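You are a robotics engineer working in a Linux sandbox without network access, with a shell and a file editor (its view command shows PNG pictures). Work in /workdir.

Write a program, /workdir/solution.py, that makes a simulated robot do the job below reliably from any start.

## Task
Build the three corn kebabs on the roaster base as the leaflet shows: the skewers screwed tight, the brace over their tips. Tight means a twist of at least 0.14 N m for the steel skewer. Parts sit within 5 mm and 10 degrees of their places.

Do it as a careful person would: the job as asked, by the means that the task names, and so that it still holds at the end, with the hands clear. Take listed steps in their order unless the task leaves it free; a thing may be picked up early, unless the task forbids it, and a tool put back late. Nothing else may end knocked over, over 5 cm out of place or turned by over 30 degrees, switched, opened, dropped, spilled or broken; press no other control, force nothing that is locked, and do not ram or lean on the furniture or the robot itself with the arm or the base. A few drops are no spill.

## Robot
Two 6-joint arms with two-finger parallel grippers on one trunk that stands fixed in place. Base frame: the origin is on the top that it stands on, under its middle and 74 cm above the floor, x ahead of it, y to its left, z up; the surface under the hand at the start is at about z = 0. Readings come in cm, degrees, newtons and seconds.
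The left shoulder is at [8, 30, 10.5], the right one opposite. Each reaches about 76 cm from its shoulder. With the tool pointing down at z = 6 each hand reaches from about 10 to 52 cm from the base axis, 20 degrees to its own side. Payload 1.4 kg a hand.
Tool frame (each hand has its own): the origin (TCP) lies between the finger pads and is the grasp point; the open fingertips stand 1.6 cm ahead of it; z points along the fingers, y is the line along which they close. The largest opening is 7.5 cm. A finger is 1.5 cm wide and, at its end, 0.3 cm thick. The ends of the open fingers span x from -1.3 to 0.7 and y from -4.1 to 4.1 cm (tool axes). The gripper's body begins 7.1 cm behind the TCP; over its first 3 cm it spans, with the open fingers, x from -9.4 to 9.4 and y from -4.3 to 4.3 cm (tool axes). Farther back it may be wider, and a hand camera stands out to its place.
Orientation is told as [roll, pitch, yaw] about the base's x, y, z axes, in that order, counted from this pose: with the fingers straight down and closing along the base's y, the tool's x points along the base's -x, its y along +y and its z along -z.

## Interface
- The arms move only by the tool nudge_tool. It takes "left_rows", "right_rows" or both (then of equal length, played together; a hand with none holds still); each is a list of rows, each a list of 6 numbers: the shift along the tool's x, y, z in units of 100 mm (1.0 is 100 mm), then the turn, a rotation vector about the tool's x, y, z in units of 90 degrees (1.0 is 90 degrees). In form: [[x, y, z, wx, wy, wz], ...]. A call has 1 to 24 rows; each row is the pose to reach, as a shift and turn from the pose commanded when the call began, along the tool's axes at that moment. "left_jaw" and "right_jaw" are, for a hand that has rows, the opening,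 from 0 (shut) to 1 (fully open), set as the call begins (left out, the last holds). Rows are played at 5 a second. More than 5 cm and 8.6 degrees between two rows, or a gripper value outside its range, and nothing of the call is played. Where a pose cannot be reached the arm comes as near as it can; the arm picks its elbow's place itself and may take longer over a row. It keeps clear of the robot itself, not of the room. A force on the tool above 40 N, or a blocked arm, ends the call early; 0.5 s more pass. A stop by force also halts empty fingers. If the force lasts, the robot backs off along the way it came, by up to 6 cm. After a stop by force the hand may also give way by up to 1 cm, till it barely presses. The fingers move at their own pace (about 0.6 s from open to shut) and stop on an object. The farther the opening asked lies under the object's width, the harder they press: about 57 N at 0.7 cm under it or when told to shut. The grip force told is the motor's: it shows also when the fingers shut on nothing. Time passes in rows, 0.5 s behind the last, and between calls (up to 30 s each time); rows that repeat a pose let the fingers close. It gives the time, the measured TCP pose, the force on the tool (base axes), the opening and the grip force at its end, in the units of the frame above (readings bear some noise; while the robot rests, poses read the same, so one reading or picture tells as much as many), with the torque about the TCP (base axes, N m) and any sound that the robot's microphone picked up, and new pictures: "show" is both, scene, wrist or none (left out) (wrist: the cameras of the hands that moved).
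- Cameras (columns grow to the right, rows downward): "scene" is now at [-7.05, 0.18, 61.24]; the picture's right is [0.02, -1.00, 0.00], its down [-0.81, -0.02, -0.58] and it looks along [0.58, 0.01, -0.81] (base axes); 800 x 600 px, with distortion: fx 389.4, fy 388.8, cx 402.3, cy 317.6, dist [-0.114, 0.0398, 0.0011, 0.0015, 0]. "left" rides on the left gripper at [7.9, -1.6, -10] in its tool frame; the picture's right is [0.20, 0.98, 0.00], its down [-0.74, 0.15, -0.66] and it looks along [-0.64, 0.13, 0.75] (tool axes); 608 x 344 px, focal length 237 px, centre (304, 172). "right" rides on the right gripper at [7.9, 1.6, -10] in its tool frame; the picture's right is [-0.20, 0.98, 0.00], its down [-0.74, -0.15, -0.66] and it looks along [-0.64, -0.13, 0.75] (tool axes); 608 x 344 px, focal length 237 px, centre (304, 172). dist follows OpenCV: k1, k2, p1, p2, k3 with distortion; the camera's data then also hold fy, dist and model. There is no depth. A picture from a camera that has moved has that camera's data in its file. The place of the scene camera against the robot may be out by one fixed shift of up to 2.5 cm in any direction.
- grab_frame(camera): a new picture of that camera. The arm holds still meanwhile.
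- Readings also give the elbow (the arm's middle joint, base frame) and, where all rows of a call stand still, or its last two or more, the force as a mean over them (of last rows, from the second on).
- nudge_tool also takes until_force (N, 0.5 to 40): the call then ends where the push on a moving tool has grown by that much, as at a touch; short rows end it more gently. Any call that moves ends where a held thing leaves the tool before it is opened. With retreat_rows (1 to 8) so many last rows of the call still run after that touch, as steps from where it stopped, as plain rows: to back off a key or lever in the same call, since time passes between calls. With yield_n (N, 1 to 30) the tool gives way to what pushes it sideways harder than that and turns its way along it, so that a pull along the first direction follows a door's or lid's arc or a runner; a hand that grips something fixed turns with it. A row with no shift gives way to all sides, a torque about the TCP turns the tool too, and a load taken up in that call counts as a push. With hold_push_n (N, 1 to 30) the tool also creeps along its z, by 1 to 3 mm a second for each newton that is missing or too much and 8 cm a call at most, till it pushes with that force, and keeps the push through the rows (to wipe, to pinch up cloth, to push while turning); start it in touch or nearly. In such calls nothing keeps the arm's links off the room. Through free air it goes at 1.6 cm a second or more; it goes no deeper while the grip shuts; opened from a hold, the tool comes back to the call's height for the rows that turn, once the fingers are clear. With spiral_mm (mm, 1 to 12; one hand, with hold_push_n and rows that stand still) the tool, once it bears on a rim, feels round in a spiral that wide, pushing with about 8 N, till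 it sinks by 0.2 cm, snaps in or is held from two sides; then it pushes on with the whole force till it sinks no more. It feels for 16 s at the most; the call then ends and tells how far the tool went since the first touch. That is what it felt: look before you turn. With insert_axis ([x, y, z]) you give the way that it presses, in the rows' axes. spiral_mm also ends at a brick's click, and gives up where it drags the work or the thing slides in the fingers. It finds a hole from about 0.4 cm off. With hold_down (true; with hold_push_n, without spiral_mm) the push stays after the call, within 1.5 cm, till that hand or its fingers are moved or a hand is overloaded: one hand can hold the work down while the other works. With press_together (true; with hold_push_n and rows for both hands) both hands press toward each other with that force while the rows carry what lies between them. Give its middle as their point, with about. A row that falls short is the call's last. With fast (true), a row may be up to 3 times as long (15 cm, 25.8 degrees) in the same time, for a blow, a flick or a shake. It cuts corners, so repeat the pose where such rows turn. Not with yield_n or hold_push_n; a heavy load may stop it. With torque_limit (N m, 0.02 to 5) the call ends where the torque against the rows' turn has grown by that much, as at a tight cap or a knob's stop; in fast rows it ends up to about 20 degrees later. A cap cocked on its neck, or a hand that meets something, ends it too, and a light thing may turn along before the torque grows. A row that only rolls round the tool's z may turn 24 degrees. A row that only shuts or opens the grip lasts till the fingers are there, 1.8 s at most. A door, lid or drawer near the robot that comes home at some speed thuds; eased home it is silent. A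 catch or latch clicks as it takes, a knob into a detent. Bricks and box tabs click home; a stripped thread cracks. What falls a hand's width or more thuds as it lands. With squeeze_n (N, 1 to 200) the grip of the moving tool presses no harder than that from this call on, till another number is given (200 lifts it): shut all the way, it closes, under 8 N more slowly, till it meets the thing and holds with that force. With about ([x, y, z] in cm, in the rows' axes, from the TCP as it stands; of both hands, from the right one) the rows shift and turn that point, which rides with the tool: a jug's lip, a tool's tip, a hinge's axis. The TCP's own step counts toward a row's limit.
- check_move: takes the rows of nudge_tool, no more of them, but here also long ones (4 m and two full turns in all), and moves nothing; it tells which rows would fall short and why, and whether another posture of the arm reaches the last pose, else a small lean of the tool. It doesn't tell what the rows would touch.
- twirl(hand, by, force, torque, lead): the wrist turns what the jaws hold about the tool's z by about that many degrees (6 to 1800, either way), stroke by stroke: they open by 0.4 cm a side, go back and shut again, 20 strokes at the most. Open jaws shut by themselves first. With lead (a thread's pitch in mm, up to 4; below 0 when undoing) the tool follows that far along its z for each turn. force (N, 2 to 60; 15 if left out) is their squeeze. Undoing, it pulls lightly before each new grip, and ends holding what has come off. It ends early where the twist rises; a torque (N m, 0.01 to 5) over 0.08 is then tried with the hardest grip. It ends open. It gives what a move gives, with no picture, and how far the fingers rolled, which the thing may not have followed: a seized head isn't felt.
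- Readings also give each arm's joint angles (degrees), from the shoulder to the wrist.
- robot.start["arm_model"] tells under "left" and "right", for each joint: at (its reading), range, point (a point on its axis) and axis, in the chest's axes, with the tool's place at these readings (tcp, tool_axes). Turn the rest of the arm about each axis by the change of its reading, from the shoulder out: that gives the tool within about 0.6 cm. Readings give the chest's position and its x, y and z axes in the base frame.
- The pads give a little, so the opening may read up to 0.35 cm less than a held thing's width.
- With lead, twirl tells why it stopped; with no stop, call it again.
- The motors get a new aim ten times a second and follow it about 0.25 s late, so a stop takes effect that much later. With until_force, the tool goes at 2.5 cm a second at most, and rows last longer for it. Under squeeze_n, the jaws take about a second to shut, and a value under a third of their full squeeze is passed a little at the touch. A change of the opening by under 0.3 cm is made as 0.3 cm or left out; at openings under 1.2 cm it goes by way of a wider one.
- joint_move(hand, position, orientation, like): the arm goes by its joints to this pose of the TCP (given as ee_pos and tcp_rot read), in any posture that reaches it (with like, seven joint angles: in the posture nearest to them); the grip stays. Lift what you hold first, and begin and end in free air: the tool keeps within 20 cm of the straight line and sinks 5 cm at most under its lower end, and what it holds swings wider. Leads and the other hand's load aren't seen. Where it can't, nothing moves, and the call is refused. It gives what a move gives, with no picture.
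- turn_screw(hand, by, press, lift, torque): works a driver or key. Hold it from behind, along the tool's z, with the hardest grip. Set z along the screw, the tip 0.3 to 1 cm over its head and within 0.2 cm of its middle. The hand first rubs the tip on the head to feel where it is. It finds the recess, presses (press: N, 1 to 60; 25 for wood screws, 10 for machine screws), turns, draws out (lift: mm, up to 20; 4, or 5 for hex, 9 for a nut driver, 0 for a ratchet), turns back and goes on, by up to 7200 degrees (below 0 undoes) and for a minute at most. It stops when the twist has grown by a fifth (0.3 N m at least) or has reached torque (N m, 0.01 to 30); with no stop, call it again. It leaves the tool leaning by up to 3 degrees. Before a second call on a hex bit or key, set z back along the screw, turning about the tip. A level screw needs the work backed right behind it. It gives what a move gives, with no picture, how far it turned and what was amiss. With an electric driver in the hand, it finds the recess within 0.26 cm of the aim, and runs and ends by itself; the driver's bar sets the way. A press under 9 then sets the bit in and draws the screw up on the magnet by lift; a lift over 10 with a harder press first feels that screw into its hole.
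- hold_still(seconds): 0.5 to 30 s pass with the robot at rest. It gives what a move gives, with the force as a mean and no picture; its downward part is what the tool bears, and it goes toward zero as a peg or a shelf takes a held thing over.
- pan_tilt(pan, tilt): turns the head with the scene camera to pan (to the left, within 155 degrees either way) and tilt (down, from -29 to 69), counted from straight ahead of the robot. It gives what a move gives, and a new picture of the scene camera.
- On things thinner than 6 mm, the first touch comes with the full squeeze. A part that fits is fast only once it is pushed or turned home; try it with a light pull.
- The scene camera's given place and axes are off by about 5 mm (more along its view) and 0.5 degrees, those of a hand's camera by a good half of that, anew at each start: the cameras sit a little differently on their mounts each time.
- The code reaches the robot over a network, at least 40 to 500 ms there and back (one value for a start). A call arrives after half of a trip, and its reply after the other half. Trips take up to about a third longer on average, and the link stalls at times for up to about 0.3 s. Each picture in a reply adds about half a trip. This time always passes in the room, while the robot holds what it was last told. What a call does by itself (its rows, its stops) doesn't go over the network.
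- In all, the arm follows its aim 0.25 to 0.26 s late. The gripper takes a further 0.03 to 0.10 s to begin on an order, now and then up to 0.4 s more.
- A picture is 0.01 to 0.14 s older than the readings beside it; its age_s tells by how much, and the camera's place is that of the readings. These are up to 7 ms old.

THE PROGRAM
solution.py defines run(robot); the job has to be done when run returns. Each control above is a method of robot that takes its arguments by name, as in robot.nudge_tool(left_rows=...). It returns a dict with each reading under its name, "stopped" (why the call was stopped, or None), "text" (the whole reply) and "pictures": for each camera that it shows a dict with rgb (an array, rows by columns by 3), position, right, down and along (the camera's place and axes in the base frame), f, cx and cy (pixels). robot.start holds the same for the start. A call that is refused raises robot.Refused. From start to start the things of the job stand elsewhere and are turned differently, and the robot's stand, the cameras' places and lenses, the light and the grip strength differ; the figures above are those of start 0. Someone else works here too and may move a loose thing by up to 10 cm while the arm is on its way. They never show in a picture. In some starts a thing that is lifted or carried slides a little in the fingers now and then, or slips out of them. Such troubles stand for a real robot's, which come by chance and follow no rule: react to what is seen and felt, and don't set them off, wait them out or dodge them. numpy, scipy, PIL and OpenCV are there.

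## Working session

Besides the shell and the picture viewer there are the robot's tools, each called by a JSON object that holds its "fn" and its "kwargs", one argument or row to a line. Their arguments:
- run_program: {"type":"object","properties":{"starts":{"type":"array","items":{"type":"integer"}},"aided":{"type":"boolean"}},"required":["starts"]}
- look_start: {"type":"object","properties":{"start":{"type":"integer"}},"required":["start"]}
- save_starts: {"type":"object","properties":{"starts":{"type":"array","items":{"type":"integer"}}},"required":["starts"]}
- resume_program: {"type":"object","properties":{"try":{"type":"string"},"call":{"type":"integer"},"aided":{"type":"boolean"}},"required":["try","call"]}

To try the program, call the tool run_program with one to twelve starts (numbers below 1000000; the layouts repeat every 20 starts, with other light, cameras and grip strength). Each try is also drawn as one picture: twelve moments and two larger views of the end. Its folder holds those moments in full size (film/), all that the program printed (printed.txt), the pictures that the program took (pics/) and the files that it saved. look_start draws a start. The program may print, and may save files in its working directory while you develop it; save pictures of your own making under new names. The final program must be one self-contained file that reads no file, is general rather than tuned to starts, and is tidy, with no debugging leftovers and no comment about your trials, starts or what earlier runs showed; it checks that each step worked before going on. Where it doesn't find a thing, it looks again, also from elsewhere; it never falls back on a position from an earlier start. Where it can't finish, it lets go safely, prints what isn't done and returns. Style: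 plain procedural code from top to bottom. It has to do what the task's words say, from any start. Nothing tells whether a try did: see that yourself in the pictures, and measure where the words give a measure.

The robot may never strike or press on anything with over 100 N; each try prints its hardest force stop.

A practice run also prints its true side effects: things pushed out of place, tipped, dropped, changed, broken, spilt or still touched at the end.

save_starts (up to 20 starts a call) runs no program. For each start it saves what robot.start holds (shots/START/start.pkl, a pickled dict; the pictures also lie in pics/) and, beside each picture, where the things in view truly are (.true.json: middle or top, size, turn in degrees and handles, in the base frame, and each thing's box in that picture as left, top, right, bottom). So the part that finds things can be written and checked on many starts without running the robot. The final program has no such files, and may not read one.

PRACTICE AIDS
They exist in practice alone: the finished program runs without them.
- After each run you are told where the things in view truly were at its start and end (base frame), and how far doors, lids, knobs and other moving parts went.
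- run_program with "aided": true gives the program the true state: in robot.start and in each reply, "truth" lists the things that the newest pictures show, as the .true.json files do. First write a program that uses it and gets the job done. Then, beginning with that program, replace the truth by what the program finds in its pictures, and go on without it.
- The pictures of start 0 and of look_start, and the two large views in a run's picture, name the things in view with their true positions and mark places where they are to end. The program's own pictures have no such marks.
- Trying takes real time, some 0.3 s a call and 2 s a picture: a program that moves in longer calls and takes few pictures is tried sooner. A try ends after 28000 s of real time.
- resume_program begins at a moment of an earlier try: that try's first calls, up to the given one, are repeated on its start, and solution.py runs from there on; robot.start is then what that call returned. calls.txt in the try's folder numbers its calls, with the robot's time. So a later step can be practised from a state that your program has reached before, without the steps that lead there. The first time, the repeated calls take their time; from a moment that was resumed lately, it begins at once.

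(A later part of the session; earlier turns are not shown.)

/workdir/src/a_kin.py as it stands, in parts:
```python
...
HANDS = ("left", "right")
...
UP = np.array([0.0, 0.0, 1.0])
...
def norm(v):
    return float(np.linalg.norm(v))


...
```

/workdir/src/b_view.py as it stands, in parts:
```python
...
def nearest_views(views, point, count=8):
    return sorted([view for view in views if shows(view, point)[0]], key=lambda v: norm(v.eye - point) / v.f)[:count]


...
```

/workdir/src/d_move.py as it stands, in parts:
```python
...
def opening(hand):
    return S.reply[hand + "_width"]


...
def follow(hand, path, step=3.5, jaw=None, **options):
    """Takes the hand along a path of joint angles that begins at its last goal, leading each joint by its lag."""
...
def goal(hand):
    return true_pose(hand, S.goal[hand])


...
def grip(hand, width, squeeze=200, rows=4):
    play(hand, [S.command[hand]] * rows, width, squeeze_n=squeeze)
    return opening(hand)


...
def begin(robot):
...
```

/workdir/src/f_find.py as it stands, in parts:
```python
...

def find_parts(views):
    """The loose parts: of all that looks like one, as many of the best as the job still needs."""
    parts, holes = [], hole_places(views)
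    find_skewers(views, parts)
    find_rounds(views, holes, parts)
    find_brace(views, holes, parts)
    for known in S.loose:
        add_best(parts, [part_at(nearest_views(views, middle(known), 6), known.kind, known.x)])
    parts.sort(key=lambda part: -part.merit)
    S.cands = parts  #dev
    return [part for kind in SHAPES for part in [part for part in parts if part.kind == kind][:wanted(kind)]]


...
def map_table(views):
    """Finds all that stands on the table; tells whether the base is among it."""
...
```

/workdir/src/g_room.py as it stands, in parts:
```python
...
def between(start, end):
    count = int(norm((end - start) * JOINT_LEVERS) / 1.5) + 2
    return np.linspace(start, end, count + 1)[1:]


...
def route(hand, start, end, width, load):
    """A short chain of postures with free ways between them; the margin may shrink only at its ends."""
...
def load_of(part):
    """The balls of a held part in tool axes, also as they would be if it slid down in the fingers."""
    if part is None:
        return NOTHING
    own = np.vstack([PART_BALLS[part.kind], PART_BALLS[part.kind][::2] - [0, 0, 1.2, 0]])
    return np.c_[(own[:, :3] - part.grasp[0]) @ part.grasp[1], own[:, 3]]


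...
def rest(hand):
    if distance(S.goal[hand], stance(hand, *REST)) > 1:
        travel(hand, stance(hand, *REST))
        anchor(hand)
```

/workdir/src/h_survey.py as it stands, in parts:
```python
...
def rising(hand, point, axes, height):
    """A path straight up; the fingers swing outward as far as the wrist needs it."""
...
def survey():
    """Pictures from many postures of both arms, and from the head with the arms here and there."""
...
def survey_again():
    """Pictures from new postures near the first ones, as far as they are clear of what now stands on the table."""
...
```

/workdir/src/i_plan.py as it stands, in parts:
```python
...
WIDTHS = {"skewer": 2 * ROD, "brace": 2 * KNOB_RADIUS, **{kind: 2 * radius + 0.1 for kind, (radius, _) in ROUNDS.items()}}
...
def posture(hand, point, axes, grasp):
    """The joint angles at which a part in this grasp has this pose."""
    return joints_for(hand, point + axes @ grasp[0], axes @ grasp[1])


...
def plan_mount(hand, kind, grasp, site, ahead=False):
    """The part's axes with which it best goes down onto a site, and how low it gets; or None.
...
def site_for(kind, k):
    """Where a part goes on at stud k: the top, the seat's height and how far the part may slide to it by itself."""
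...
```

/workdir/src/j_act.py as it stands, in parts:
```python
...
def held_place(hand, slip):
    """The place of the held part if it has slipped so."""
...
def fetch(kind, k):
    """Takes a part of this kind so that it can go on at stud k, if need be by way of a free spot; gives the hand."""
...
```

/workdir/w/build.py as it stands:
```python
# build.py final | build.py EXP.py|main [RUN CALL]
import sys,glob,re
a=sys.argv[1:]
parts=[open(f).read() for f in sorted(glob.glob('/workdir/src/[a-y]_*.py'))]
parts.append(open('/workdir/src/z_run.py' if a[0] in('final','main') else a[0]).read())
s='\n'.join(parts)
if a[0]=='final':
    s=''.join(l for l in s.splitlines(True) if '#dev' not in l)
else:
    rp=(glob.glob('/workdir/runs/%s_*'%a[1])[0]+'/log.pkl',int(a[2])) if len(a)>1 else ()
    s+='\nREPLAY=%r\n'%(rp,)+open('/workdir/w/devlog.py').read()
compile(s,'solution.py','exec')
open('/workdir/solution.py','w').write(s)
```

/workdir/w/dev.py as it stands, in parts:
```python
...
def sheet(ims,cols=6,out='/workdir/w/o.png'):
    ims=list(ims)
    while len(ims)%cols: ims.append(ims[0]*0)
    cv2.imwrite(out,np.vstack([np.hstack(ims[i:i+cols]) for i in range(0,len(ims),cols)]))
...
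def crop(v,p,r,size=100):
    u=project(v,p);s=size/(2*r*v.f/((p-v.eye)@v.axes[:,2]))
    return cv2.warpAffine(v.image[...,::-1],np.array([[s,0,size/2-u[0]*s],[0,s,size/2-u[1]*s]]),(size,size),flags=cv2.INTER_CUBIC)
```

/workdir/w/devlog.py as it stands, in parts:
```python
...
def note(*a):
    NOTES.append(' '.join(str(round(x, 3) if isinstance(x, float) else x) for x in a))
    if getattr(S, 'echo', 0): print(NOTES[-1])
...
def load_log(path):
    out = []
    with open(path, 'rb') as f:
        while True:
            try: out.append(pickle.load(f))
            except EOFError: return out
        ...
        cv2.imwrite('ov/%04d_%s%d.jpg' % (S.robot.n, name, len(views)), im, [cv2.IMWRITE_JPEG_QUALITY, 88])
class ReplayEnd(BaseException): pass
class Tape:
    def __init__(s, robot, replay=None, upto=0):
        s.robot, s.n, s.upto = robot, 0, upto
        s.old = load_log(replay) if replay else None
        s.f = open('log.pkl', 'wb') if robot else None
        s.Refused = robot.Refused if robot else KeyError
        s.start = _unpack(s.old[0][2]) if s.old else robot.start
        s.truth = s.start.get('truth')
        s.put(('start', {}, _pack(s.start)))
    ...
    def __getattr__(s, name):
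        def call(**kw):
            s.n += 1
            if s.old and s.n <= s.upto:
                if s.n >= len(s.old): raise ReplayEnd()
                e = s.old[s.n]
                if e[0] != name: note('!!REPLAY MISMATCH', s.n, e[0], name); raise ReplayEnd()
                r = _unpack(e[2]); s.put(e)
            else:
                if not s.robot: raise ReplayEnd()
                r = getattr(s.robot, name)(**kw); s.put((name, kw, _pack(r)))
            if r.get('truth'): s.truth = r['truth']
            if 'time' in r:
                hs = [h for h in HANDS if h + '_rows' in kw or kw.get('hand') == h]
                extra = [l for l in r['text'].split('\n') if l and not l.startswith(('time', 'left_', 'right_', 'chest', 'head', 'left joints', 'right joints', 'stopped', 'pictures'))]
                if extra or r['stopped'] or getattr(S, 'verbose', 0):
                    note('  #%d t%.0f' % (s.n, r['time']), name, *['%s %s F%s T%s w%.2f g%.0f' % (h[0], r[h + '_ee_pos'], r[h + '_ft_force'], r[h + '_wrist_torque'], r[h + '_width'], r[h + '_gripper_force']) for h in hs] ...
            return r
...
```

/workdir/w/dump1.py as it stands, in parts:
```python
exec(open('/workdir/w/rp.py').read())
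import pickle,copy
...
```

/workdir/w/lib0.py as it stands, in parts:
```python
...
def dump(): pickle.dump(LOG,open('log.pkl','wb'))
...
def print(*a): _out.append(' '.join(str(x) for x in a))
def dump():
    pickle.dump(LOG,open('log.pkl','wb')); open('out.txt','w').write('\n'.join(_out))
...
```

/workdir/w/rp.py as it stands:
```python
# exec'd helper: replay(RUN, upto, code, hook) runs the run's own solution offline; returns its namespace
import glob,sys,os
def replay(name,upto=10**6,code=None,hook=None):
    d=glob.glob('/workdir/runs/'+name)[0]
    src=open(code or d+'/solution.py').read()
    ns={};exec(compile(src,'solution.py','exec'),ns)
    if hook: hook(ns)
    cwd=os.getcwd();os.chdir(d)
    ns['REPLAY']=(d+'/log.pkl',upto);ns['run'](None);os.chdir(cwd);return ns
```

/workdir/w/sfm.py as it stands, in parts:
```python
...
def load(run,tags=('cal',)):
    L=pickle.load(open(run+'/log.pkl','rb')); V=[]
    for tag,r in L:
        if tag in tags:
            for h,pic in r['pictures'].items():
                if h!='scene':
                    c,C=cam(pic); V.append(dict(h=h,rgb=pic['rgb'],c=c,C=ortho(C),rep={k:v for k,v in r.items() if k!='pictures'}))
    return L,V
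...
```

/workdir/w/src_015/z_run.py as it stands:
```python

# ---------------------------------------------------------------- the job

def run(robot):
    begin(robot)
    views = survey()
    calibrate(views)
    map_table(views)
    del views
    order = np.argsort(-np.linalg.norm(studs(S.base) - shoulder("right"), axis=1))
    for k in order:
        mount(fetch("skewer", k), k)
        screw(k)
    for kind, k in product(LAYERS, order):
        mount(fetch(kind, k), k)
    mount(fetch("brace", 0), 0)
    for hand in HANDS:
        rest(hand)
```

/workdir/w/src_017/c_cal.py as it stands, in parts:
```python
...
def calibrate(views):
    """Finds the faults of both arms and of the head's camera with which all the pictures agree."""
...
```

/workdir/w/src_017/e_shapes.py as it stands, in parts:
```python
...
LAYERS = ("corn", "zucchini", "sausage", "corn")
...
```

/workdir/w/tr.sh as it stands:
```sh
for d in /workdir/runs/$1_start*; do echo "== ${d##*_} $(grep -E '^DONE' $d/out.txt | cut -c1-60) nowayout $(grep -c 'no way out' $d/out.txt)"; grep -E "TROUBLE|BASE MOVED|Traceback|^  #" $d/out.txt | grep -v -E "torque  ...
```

```bash
cd /workdir && ls runs/019_start25 runs/019_start25/film && cat runs/019_start25/printed.txt | tail -20; grep -n -E "take|TROUBLE|stock|loose|^  #" runs/019_start25/out.txt | cut -c1-220 | tail -40; cat w/pic.py w/ovs.py
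```

```text
runs/019_start25:
calls.txt
film
film.png
log.pkl
out.txt
ov
pics
printed.txt
solution.py

runs/019_start25/film:
00_0s.png
01_33s.png
02_83s.png
03_140s.png
04_196s.png
05_311s.png
06_382s.png
07_566s.png
08_665s.png
09_766s.png
10_919s.png
11_1062s.png
Not done, because no skewer is found within reach. Still to be put on: skewer, corn, corn, corn, zucchini, zucchini, zucchini, sausage, sausage, sausage, corn, corn, corn, brace.
2:take skewer right [ 43.94 -18.69   1.26   0.3   -0.19   0.  ] pitch 44 n 71 t 94.4
30:  #151 t304 nudge_tool r [45.04, -1.07, 3.98] F[0.2, 2.9, 1.1] T[-0.04, 0.09, -0.18] w2.55 g36 stopped in row 7 (right hand): the torque grew by the amount asked; the commanded pose is now the measured one
32:  #156 t311 nudge_tool r [44.87, -1.07, 3.71] F[0.9, 2.4, 0.4] T[-0.1, 0.17, -0.14] w2.52 g35 stopped in row 3 (right hand): the torque grew by the amount asked; the commanded pose is now the measured one
34:take skewer right [ 43.94 -26.47   1.28   0.    -0.01   0.  ] pitch 44 n 168 t 328.9
66:  #271 t528 nudge_tool l [38.16, 4.4, 3.29] F[-1.5, -0.6, 0.2] T[0.03, 0.04, -0.13] w2.52 g36 stopped in row 7 (left hand): the torque grew by the amount asked; the commanded pose is now the measured one
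68:  #275 t534 nudge_tool l [38.25, 4.61, 3.37] F[1.6, -1.4, 0.9] T[0.06, 0.15, -0.23] w2.52 g36 stopped in row 3 (left hand): the torque grew by the amount asked; the commanded pose is now the measured one
70:take skewer right [ 43.93 -34.26   1.3   -0.1   -0.03   0.  ] pitch 44 n 282 t 544.8
76:  #292 t560 nudge_tool r [38.38, -8.3, 10.41] F[2.3, 1.0, 0.4] T[-0.04, 0.06, -0.05] w0.00 g46 stopped in row 6 (right hand): the held thing left the tool; the commanded pose is now the measured one
77:TROUBLE the right hand was stopped on its way: stopped in row 6 (right hand): the held thing left the tool; the commanded pose is now the measured one n 292 t 559.7
79:stock skewer [-0.    0.06 -0.11 -0.2  -0.19  0.  ] 0.478 [39.96 -0.55  0.03  0.    0.   -7.54]
80:    loose [('brace', array([ 46.69,  38.73,   1.15,   0.14,   0.13, -44.48])), ('corn', array([34.9 , 42.57, -0.12,  0.  ,  0.  ,  0.  ])), ('corn', array([35.05, 27.37,  1.18,  0.  ,  0.  ,  0.  ])), ('corn', array([
81:TROUBLE no skewer is found within reach n 359 t 649.2
83:stock skewer [ 0.05  0.06 -0.19 -0.27 -0.39  0.  ] 0.471 [39.96 -0.55  0.03  0.    0.   -7.54]
84:    loose [('brace', array([  46.72,   38.73,    1.1 ,   -0.09,   -0.1 , -164.3 ])), ('corn', array([34.92, 42.54, -0.16,  0.  ,  0.  ,  0.  ])), ('corn', array([ 23.7 ,  36.21,   1.25, -31.12,   0.05,   0.  ])), ('co
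85:TROUBLE no skewer is found within reach n 421 t 750.8
87:stock skewer [-0.09  0.03 -0.08  0.3   0.3   0.  ] 0.443 [39.96 -0.55  0.03  0.    0.   -7.54]
88:    loose [('brace', array([  46.6 ,   38.67,    1.23,    0.15,   -0.04, -164.41])), ('corn', array([34.87, 42.5 , -0.09,  0.  ,  0.  ,  0.  ])), ('corn', array([42.96, 21.94,  1.03,  0.  ,  0.  ,  0.  ])), ('corn', a
89:TROUBLE no skewer is found within reach n 485 t 855.4
91:stock skewer [ 0.09 -0.03 -0.16  0.29  0.03  0.  ] 0.502 [39.96 -0.55  0.03  0.    0.   -7.54]
92:    loose [('brace', array([ 46.62,  38.71,   1.2 ,  -0.21,  -0.16, -44.59])), ('corn', array([34.85, 42.47, -0.03,  0.  ,  0.  ,  0.  ])), ('corn', array([35.02, 27.41,  1.13,  0.  ,  0.  ,  0.  ])), ('corn', array([
93:TROUBLE no skewer is found within reach n 546 t 958.7
95:stock skewer [-0.04  0.03 -0.08 -0.11 -0.36  0.  ] 0.439 [39.96 -0.55  0.03  0.    0.   -7.54]
96:    loose [('brace', array([46.63, 38.72,  1.16,  0.06, -0.02, 75.64])), ('corn', array([34.87, 42.52, -0.09,  0.  ,  0.  ,  0.  ])), ('corn', array([ 23.79,  36.35,   1.08, -31.23,  -0.82,   0.  ])), ('corn', array([
97:TROUBLE no skewer is found within reach n 608 t 1062.0
# pic.py RUN scale cols [x0,y0,x1,y1] n n n ... : montage of logged pictures
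exec(open('/workdir/w/dev.py').read())
d=glob.glob('/workdir/runs/'+sys.argv[1])[0];L=load_log(d+'/log.pkl');s=float(sys.argv[2]);ims=[];a=sys.argv[4:];c=(0,0,608,344)
if ',' in a[0]: c=eval(a.pop(0))
for n in a:
    for h,p in _unpack(L[int(n)][2])['pictures'].items():
        im=p['rgb'][c[1]:c[3],c[0]:c[2],::-1] if h!='scene' else p['rgb'][...,::-1]
        im=cv2.resize(im,(int((c[2]-c[0])*s),int((c[3]-c[1])*s)),interpolation=cv2.INTER_CUBIC);cv2.putText(im,n,(3,15),0,.6,(0,0,255),2);ims.append(im)
sheet(ims,int(sys.argv[3]))
import sys,cv2,numpy as np
# ovs.py RUN cols scale x0,y0,x1,y1 names...
d='/workdir/runs/'+sys.argv[1]+'/ov/';cols=int(sys.argv[2]);s=float(sys.argv[3]);c=eval(sys.argv[4]);ims=[]
for n in sys.argv[5:]:
    import glob
    f=sorted(glob.glob(d+n+'*'))[0];im=cv2.imread(f)
    if 'scene' not in f: im=im[c[1]:c[3],c[0]:c[2]]
    im=cv2.resize(im,(int((c[2]-c[0])*s),int((c[3]-c[1])*s)));cv2.putText(im,n,(3,15),0,.5,(0,0,255),1);ims.append(im)
while len(ims)%cols: ims.append(ims[0]*0)
cv2.imwrite('/workdir/w/o.png',np.vstack([np.hstack(ims[i:i+cols]) for i in range(0,len(ims),cols)]))
```

View /workdir/runs/019_start25/film/11_1062s.png

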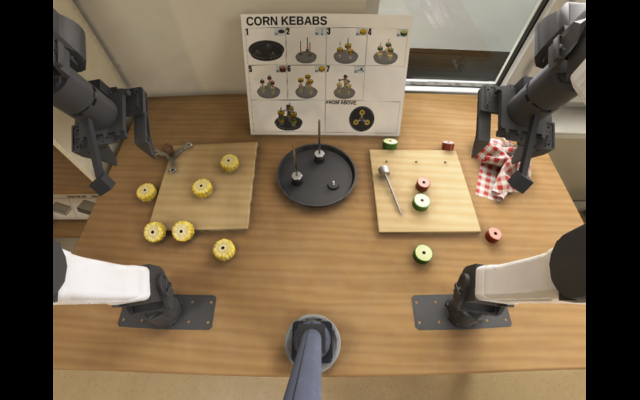

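```bash
cd /workdir && cat > w/q1.py <<'E'
exec(open('/workdir/w/dev.py').read())
L=load_log('/workdir/runs/019_start25/log.pkl')
seen=None
for n in range(280,360):
    r=L[n][2]
    for t in r.get('truth') or []:
        if 'skewer' in t['name'] and abs(t['centre'][2]-8)>1:
            s=str({k:t[k] for k in t if k!='box'})
            if s!=seen: print(n,s[:400]);seen=s
for n in range(286,296): print(n,L[n][0],L[n][2].get('time'),L[n][2].get('right_ee_pos'),L[n][2].get('right_tcp_rot'),L[n][2].get('right_width'),[l for l in L[n][2]['text'].split('\n') if 'sound' in l or 'thud' in l])
E
python3 w/q1.py
```

```text
280 {'name': 'skewer brace', 'centre': [47.0, 40.0, 3.2], 'size': [11.0, 9.9, 4.0], 'yaw': -14.0, 'tilt': 0, 'foot_top_z': [1.2, 5.2]}
280 {'name': 'skewer board', 'centre': [36.0, -26.5, 1.0], 'size': [24.0, 25.0, 1.9], 'yaw': -90.0, 'tilt': 0, 'foot_top_z': [0.0, 1.9]}
281 {'name': 'skewer brace', 'centre': [47.0, 40.0, 3.2], 'size': [11.0, 9.9, 4.0], 'yaw': -14.0, 'tilt': 0, 'foot_top_z': [1.2, 5.2]}
281 {'name': 'skewer board', 'centre': [36.0, -26.5, 1.0], 'size': [24.0, 25.0, 1.9], 'yaw': -90.0, 'tilt': 0, 'foot_top_z': [0.0, 1.9]}
282 {'name': 'skewer brace', 'centre': [47.0, 40.0, 3.2], 'size': [11.0, 9.9, 4.0], 'yaw': -14.0, 'tilt': 0, 'foot_top_z': [1.2, 5.2]}
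282 {'name': 'skewer board', 'centre': [36.0, -26.5, 1.0], 'size': [24.0, 25.0, 1.9], 'yaw': -90.0, 'tilt': 0, 'foot_top_z': [0.0, 1.9]}
283 {'name': 'skewer brace', 'centre': [47.0, 40.0, 3.2], 'size': [11.0, 9.9, 4.0], 'yaw': -14.0, 'tilt': 0, 'foot_top_z': [1.2, 5.2]}
283 {'name': 'skewer board', 'centre': [36.0, -26.5, 1.0], 'size': [24.0, 25.0, 1.9], 'yaw': -90.0, 'tilt': 0, 'foot_top_z': [0.0, 1.9]}
284 {'name': 'skewer brace', 'centre': [47.0, 40.0, 3.2], 'size': [11.0, 9.9, 4.0], 'yaw': -14.0, 'tilt': 0, 'foot_top_z': [1.2, 5.2]}
284 {'name': 'skewer board', 'centre': [36.0, -26.5, 1.0], 'size': [24.0, 25.0, 1.9], 'yaw': -90.0, 'tilt': 0, 'foot_top_z': [0.0, 1.9]}
285 {'name': 'skewer brace', 'centre': [47.0, 40.0, 3.2], 'size': [11.0, 9.9, 4.0], 'yaw': -14.0, 'tilt': 0, 'foot_top_z': [1.2, 5.2]}
285 {'name': 'skewer board', 'centre': [36.0, -26.5, 1.0], 'size': [24.0, 25.0, 1.9], 'yaw': -90.0, 'tilt': 0, 'foot_top_z': [0.0, 1.9]}
286 {'name': 'skewer brace', 'centre': [47.0, 40.0, 3.2], 'size': [11.0, 9.9, 4.0], 'yaw': -14.0, 'tilt': 0, 'foot_top_z': [1.2, 5.2]}
286 {'name': 'skewer board', 'centre': [36.0, -26.5, 1.0], 'size': [24.0, 25.0, 1.9], 'yaw': -90.0, 'tilt': 0, 'foot_top_z': [0.0, 1.9]}
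287 {'name': 'skewer brace', 'centre': [47.0, 40.0, 3.2], 'size': [11.0, 9.9, 4.0], 'yaw': -14.0, 'tilt': 0, 'foot_top_z': [1.2, 5.2]}
287 {'name': 'skewer board', 'centre': [36.0, -26.5, 1.0], 'size': [24.0, 25.0, 1.9], 'yaw': -90.0, 'tilt': 0, 'foot_top_z': [0.0, 1.9]}
288 {'name': 'skewer brace', 'centre': [47.0, 40.0, 3.2], 'size': [11.0, 9.9, 4.0], 'yaw': -14.0, 'tilt': 0, 'foot_top_z': [1.2, 5.2]}
288 {'name': 'skewer board', 'centre': [36.0, -26.5, 1.0], 'size': [24.0, 25.0, 1.9], 'yaw': -90.0, 'tilt': 0, 'foot_top_z': [0.0, 1.9]}
289 {'name': 'skewer brace', 'centre': [47.0, 40.0, 3.2], 'size': [11.0, 9.9, 4.0], 'yaw': -14.0, 'tilt': 0, 'foot_top_z': [1.2, 5.2]}
289 {'name': 'steel skewer', 'centre': [43.7, -34.3, 10.5], 'size': [2.6, 2.6, 13.5], 'yaw': -90.0, 'tilt': 1, 'foot_top_z': [3.7, 17.3]}
289 {'name': 'skewer board', 'centre': [36.0, -26.5, 1.0], 'size': [24.0, 25.0, 1.9], 'yaw': -90.0, 'tilt': 0, 'foot_top_z': [0.0, 1.9]}
290 {'name': 'skewer brace', 'centre': [47.0, 40.0, 3.2], 'size': [11.0, 9.9, 4.0], 'yaw': -14.0, 'tilt': 0, 'foot_top_z': [1.2, 5.2]}
290 {'name': 'steel skewer', 'centre': [43.7, -34.3, 10.5], 'size': [2.6, 2.6, 13.5], 'yaw': -90.0, 'tilt': 1, 'foot_top_z': [3.7, 17.3]}
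290 {'name': 'skewer board', 'centre': [36.0, -26.5, 1.0], 'size': [24.0, 25.0, 1.9], 'yaw': -90.0, 'tilt': 0, 'foot_top_z': [0.0, 1.9]}
291 {'name': 'skewer brace', 'centre': [47.0, 40.0, 3.2], 'size': [11.0, 9.9, 4.0], 'yaw': -14.0, 'tilt': 0, 'foot_top_z': [1.2, 5.2]}
291 {'name': 'steel skewer', 'centre': [43.9, -21.3, 13.1], 'size': [2.6, 2.6, 13.5], 'yaw': -68.0, 'tilt': 7, 'foot_top_z': [6.2, 19.9]}
291 {'name': 'skewer board', 'centre': [36.0, -26.5, 1.0], 'size': [24.0, 25.0, 1.9], 'yaw': -90.0, 'tilt': 0, 'foot_top_z': [0.0, 1.9]}
292 {'name': 'skewer brace', 'centre': [47.0, 40.0, 3.2], 'size': [11.0, 9.9, 4.0], 'yaw': -14.0, 'tilt': 0, 'foot_top_z': [1.2, 5.2]}
292 {'name': 'steel skewer', 'centre': [34.2, -18.6, 2.0], 'size': [2.6, 2.6, 13.5], 'yaw': -77.0, 'tilt': 96, 'foot_top_z': [0.0, 4.1]}
292 {'name': 'skewer board', 'centre': [36.0, -26.5, 1.0], 'size': [24.0, 25.0, 1.9], 'yaw': -90.0, 'tilt': 0, 'foot_top_z': [0.0, 1.9]}
293 {'name': 'skewer brace', 'centre': [47.0, 40.0, 3.2], 'size': [11.0, 9.9, 4.0], 'yaw': -14.0, 'tilt': 0, 'foot_top_z': [1.2, 5.2]}
293 {'name': 'steel skewer', 'centre': [34.2, -18.7, 2.0], 'size': [2.6, 2.6, 13.5], 'yaw': -77.0, 'tilt': 96, 'foot_top_z': [0.0, 4.1]}
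293 {'name': 'skewer board', 'centre': [36.0, -26.5, 1.0], 'size': [24.0, 25.0, 1.9], 'yaw': -90.0, 'tilt': 0, 'foot_top_z': [0.0, 1.9]}
294 {'name': 'skewer brace', 'centre': [47.0, 40.0, 3.2], 'size': [11.0, 9.9, 4.0], 'yaw': -14.0, 'tilt': 0, 'foot_top_z': [1.2, 5.2]}
294 {'name': 'steel skewer', 'centre': [34.2, -18.7, 2.0], 'size': [2.6, 2.6, 13.5], 'yaw': -77.0, 'tilt': 96, 'foot_top_z': [0.0, 4.1]}
294 {'name': 'skewer board', 'centre': [36.0, -26.5, 1.0], 'size': [24.0, 25.0, 1.9], 'yaw': -90.0, 'tilt': 0, 'foot_top_z': [0.0, 1.9]}
295 {'name': 'skewer brace', 'centre': [47.0, 40.0, 3.2], 'size': [11.0, 9.9, 4.0], 'yaw': -14.0, 'tilt': 0, 'foot_top_z': [1.2, 5.2]}
295 {'name': 'steel skewer', 'centre': [34.2, -18.7, 2.0], 'size': [2.6, 2.6, 13.5], 'yaw': -77.0, 'tilt': 96, 'foot_top_z': [0.0, 4.1]}
295 {'name': 'skewer board', 'centre': [36.0, -26.5, 1.0], 'size': [24.0, 25.0, 1.9], 'yaw': -90.0, 'tilt': 0, 'foot_top_z': [0.0, 1.9]}
296 {'name': 'skewer brace', 'centre': [47.0, 40.0, 3.2], 'size': [11.0, 9.9, 4.0], 'yaw': -14.0, 'tilt': 0, 'foot_top_z': [1.2, 5.2]}
296 {'name': 'steel skewer', 'centre': [34.2, -18.7, 2.0], 'size': [2.6, 2.6, 13.5], 'yaw': -77.0, 'tilt': 96, 'foot_top_z': [0.0, 4.1]}
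296 {'name': 'skewer board', 'centre': [36.0, -26.5, 1.0], 'size': [24.0, 25.0, 1.9], 'yaw': -90.0, 'tilt': 0, 'foot_top_z': [0.0, 1.9]}
297 {'name': 'skewer brace', 'centre': [47.0, 40.0, 3.2], 'size': [11.0, 9.9, 4.0], 'yaw': -14.0, 'tilt': 0, 'foot_top_z': [1.2, 5.2]}
286 nudge_tool 550.6 [43.22, -34.25, 6.16] [-0.4, -43.9, -9.7] 1.29 []
287 nudge_tool 553.0 [43.2, -34.26, 6.06] [-0.4, -43.7, -9.7] 0.42 []
288 grab_frame None None None None []
289 nudge_tool 555.2 [42.98, -34.21, 8.69] [-0.5, -42.7, -9.6] 0.42 []
290 grab_frame None None None None []
291 nudge_tool 558.0 [43.0, -21.49, 11.38] [-0.9, -37.1, 13.4] 0.42 []
292 nudge_tool 559.7 [38.38, -8.3, 10.41] [0.1, -45.0, 34.7] 0.0 []
293 nudge_tool 561.1 [38.39, -8.33, 10.39] [0.1, -44.9, 34.6] 1.01 []
294 nudge_tool 562.8 [38.48, -8.32, 14.92] [0.1, -45.0, 34.6] 1.01 []
295 nudge_tool 565.4 [29.63, -34.19, 20.31] [-0.2, -20.8, -10.2] 1.01 []
```

```bash
cd /workdir && sh w/tr.sh 019 6; grep -n -B3 -A8 "brace is not where" runs/019_start38/out.txt | cut -c1-260; python3 -c "import cv2;print(cv2.__version__, hasattr(cv2,'createLineSegmentDetector'))"; nproc; free -m | head -2
```

```text
== start20 DONE t 1384.1 [] nowayout 1
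TROUBLE the base is not where it was n 192 t 342.3
== start21 DONE t 1412.9 [] nowayout 1
== start25 DONE t 1062.0 ['skewer', 'corn', 'corn', 'corn', 'zucchini', nowayout 0
  #292 t560 nudge_tool r [38.38, -8.3, 10.41] F[2.3, 1.0, 0.4] T[-0.04, 0.06, -0.05] w0.00 g46 stopped in row 6 (right hand): the held thing left the tool; the commanded pose is now the measured one
TROUBLE the right hand was stopped on its way: stopped in row 6 (right hand): the held thing left the tool; the commanded pose is now the measured one n 292 t 559.7
TROUBLE no skewer is found within reach n 359 t 649.2
TROUBLE no skewer is found within reach n 421 t 750.8
TROUBLE no skewer is found within reach n 485 t 855.4
TROUBLE no skewer is found within reach n 546 t 958.7
== start27 DONE t 1395.6 [] nowayout 1
== start32 DONE t 1413.9 [] nowayout 0
TROUBLE the left hand does not reach [35. -2. 18.] n 740 t 1163.9
== start35 DONE t 1195.0 [] nowayout 0
== start36 DONE t 1285.1 [] nowayout 0
== start37 DONE t 1390.1 [] nowayout 0
== start38 DONE t 1549.7 [] nowayout 0
  #477 t818 nudge_tool r [13.06, 20.62, 7.42] F[-0.3, -1.1, 0.2] T[-0.02, 0.02, 0.02] w5.66 g0  right hand out of reach, approached as far as the arm can: row 9 (row 9: the arm would meet the robot's 
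TROUBLE the right hand was stopped on its way: it fell short n 477 t 818.5
TROUBLE the brace is not where it was n 1047 t 1406.8
== start39 DONE t 1580.9 [] nowayout 0
== start49 DONE t 1205.2 [] nowayout 0
    BASE MOVED
== start54 DONE t 1609.1 [] nowayout 1
    BASE MOVED
    BASE MOVED
346-    sight corn n 1043 [-0.09  0.11 -0.01 -0.04 -0.15  0.  ] share 0.715 0.13 true-est [ 0.03  0.01 -0.04]
347-take brace left [40.05 29.93  1.18  0.46  0.15 16.65] pitch 30 n 1044 t 1402.6
348-    sight brace n 1047 [-0.52 -0.52 -0.    0.07 -0.66  0.59] share 0.119 0.0 
349:TROUBLE the brace is not where it was n 1047 t 1406.8
350-    base [-0.01 -0.02  0.    0.    0.   -0.15] 0.592 0.574
351-stock brace [ 0.03 -0.05  0.02 -0.57 -0.8   0.89] 0.603 [32.92  8.16  0.03  0.    0.    6.72]
352-    loose [('brace', array([  35.28,   32.96,    1.1 ,    0.14,   -0.09, -104.19]))]
353-take brace left [  35.28   32.96    1.1     0.14   -0.09 -104.19] pitch 30 n 1117 t 1508.1
354-    sight brace n 1119 [ 0.06 -0.12  0.   -0.85 -0.43  0.2 ] share 0.656 0.0 
355-    width 2.28
356-    held brace n 1123 slip [ 0.01  0.01  0.06  0.11 -0.29  0.11] share 0.566 [0.56 0.56 0.56 0.54 0.55] at [  35.37   32.79    1.17   -0.99   -0.66 -103.88] 
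357-    held brace n 1125 slip [-0.01  0.    0.08  0.5   0.55  0.92] share 0.645 [0.64 0.64 0.64 0.63 0.64] at [  35.11   32.71    4.04    0.08   -0.94 -103.07] 
4.12.0 True
2
               total        used        free      shared  buff/cache   available
Mem:            3984         407        3468          13         371        3577
```

```bash
cd /workdir && python3 - <<'E'
import cv2,glob,numpy as np
ims=[]
for d in sorted(glob.glob('runs/019_start*'))+sorted(glob.glob('runs/018_start*')):
    im=cv2.imread(sorted(glob.glob(d+'/film/*'))[0])[:,53:587];im=cv2.resize(im,(320,240),interpolation=cv2.INTER_AREA);cv2.putText(im,d.split('start')[1],(3,15),0,.6,(0,0,255),2);ims.append(im)
cv2.imwrite('w/o.png',np.vstack([np.hstack(ims[i:i+5]) for i in range(0,20,5)]))
E
```

```text
(no output)
```

View /workdir/w/o.png

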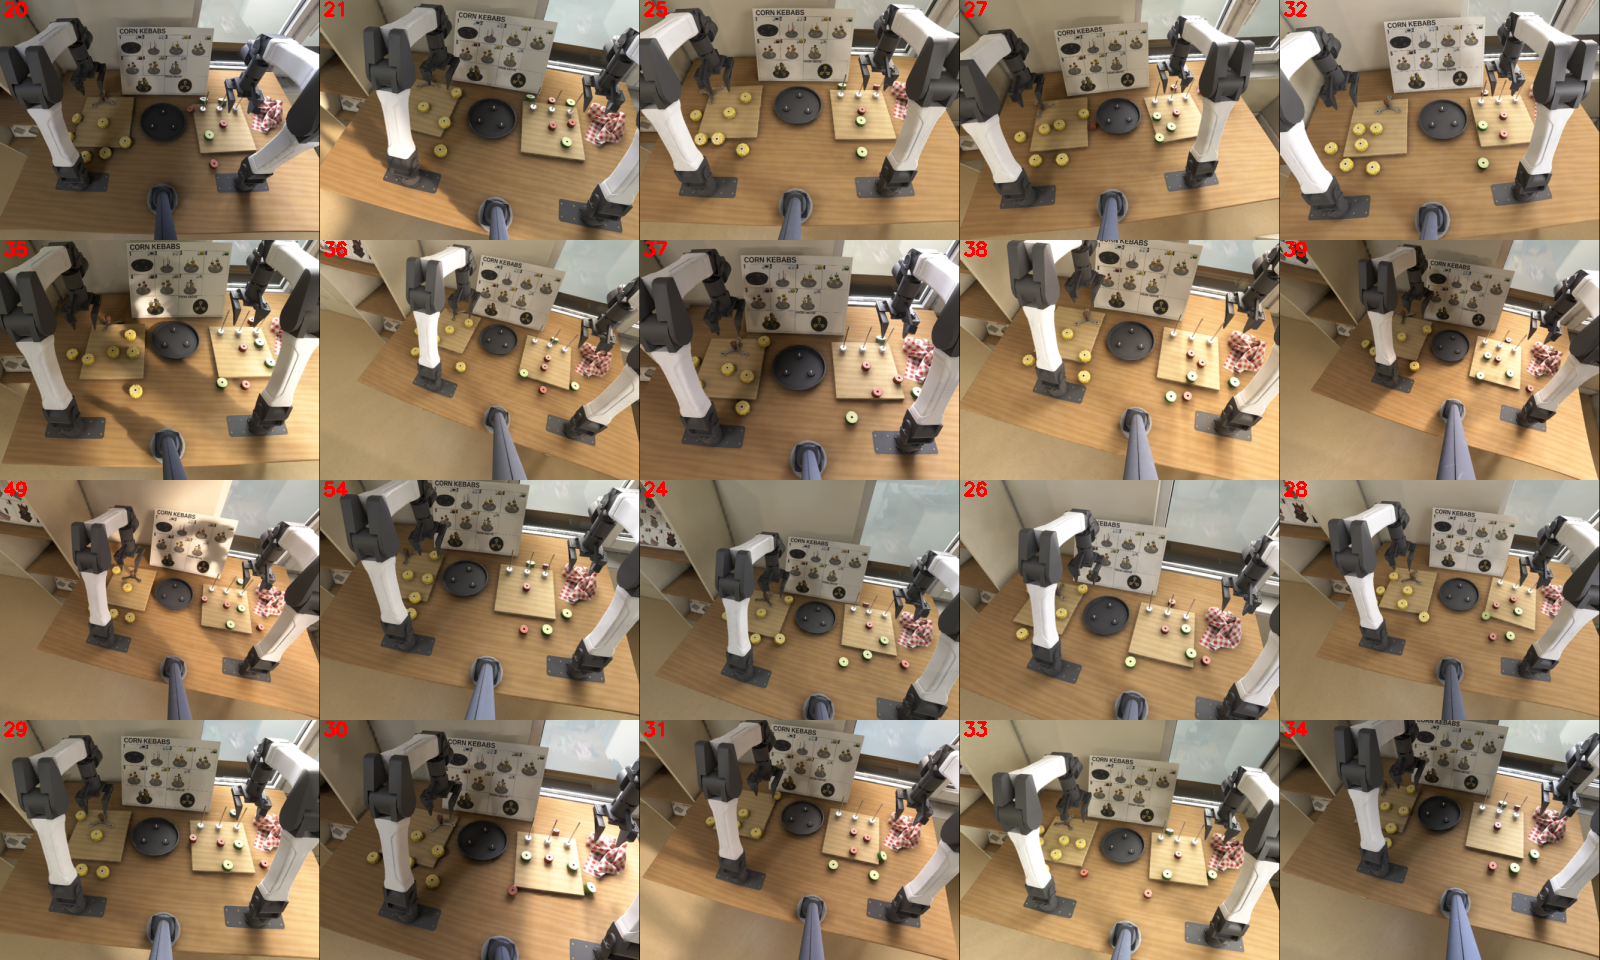

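```bash
cd /workdir && cat > w/ly0.py <<'E'
# ly0.py RUN_startK : dumps the state at each find_parts call after the first to w/cal/L_<run>_<i>.pkl
import sys,pickle,numpy as np
exec(open('/workdir/w/rp.py').read())
name=sys.argv[1];most=int(sys.argv[2]);cnt=[0]
def hook(ns):
    old=ns['find_parts']
    def fp(views):
        S=ns['S'];cnt[0]+=1
        if cnt[0]>1:
            T={}
            L=S.robot.old
            for n in range(max(S.robot.n-60,1),S.robot.n+1):
                for t in L[n][2].get('truth') or []: T[(t['name'],tuple(np.round(np.array(t['centre'])/2)))]=t
            st={k:v for k,v in vars(S).items() if k not in('robot',)}
            for v in views: v.fields={}
            pickle.dump((st,views,list(T.values())),open('/workdir/w/cal/L_%s_%d.pkl'%(name,cnt[0]-1),'wb'))
            if cnt[0]>most: raise ns['ReplayEnd']()
        return old(views)
    ns['find_parts']=fp
ns=replay(name,hook=hook);print(name,cnt,ns['NOTES'][-2:])
E
time python3 w/ly0.py 019_start25 3; ls -la w/cal/L_*; df -h /workdir | tail -1
cat > w/ly1.py <<'E'
exec(open('/workdir/w/dev.py').read())
st,V,T=pickle.load(open('/workdir/w/cal/L_019_start25_1.pkl','rb'));vars(S).update(st)
c=np.array([34.2,-18.7,2.0])
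near=nearest_views(V,c,9)+[V[0]]
sheet([crop(v,c,9,300) for v in near],5)
print([(v.name,round(norm(v.eye-c))) for v in near],len(V))
E
python3 w/ly1.py
```

```text
019_start25 [4] ['replay end', 'cpu 92.714']
-rw-r--r-- 1 agent agent 31748651 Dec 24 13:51 w/cal/L_019_start25_1.pkl
-rw-r--r-- 1 agent agent 31747044 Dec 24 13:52 w/cal/L_019_start25_2.pkl
-rw-r--r-- 1 agent agent 31747046 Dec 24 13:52 w/cal/L_019_start25_3.pkl
/dev/vda        252G  9.0G   73G  12% /
[('right', 26), ('right', 29), ('right', 30), ('right', 30), ('scene', 74), ('left', 46), ('left', 58), ('scene', 74)] 29
real	1m24.401s
user	1m32.788s
sys	0m0.681s
```

View /workdir/w/o.png

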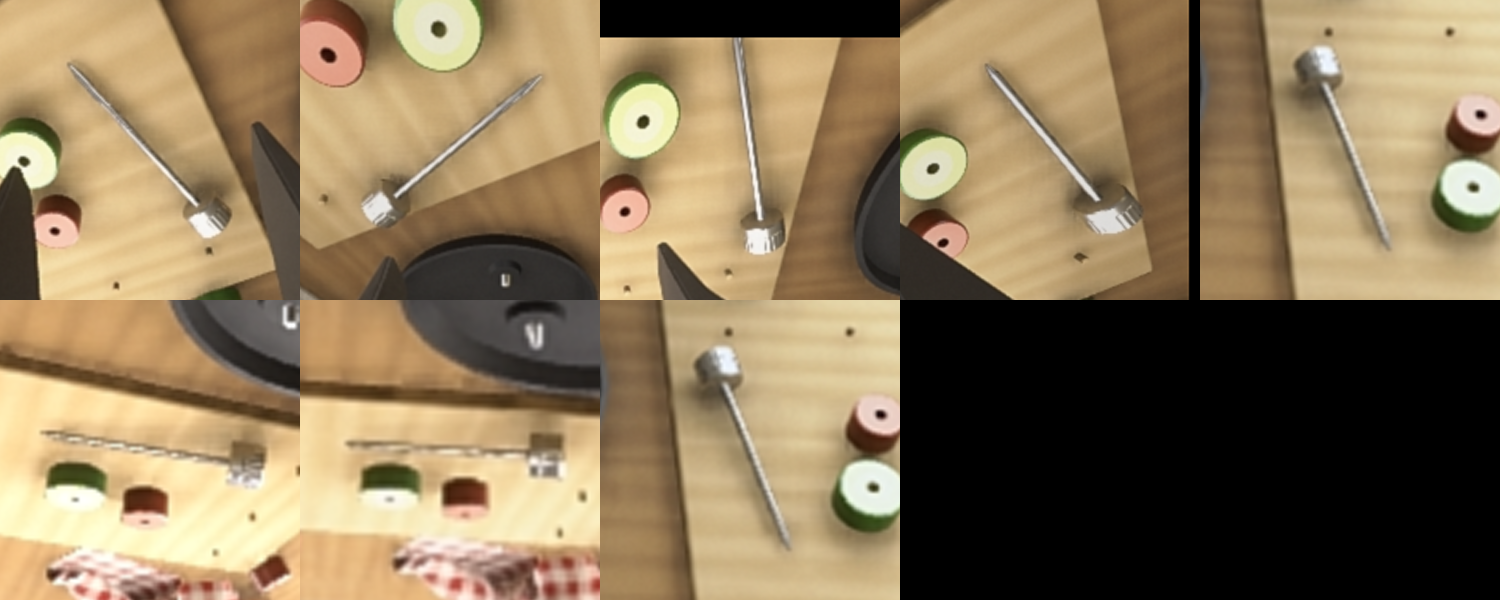

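```bash
cd /workdir && cp -r src w/src_019 && cat > w/e20.py <<'E'

def dump(views, name):
    st = {k: v for k, v in vars(S).items() if k != 'robot'}
    for v in views: v.fields = {}
    pickle.dump((st, views, S.robot.alltruth), open(name, 'wb'))

def run(robot):
    begin(robot)
    for _ in range(2):
        views = survey()
        if calibrate(views) and map_table(views): break
    del views
    rng = np.random.default_rng(int(abs(S.base[0] * 1e4)))
    for n, kind in enumerate(['skewer'] * 3 + ['sausage', 'zucchini', 'corn', 'brace']):
        k = n % 3
        S.stacks = [[], [], []] if kind == 'skewer' else [['skewer'] + list(LAYERS[:{'sausage': 2, 'zucchini': 1, 'corn': 3, 'brace': 4}[kind]])] * 3
        try:
            hand = fetch(kind, k)
            part, site = S.held[hand], site_for(kind, k)
            plan = plan_mount(hand, kind, part.grasp, site)
            end = posture(hand, site.top + 2.2 * UP, plan.axes, part.grasp)
            rest(HANDS[1 - HANDS.index(hand)])
            chain = [S.goal[hand]] + route(hand, S.goal[hand], end, opening(hand), load_of(part))
            path = [q for a, b in zip(chain, chain[1:]) for q in between(a, b)]
            cut = max(1, int(len(path) * rng.uniform(0.05, 0.8)))
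            follow(hand, path[:cut], step=3)
            note('DROP', kind, held_place(hand, part.slip))
            follow(hand, path[cut:cut + 5] or path[-1:], step=3, jaw=WIDTHS[kind] + 1.5)
            S.held[hand] = None
            follow(hand, rising(hand, *goal(hand), max(goal(hand)[0][2] + 2, 18)), step=2)
            rest(hand)
        except Trouble as t:
            note('TROUBLE', t)
            for h in HANDS:
                grip(h, 7); S.held[h] = None
                rest(h)
    S.stacks = [[], [], []]
    S.robot.alltruth = {}
    dump(survey_again(), 'dump1.pkl')
    note('DONE')
E
python3 - <<'E'
s=open('/workdir/w/devlog.py').read()
s=s.replace("            if r.get('truth'): s.truth = r['truth']\n","            if r.get('truth'):\n                s.truth = r['truth']\n                s.alltruth.update({(t['name'], tuple(np.round(t['centre']))): t for t in s.truth})\n")
s=s.replace("s.robot, s.n, s.upto = robot, 0, upto","s.robot, s.n, s.upto, s.alltruth = robot, 0, upto, {}")
open('/workdir/w/devlog.py','w').write(s)
s=open('/workdir/w/build.py').read()
s=s.replace("glob.glob('/workdir/runs/%s_*'%a[1])[0]","glob.glob('/workdir/runs/%s*'%a[1])[0]")
open('/workdir/w/build.py','w').write(s)
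E
python3 w/build.py w/e20.py
```

```text
(no output)
```

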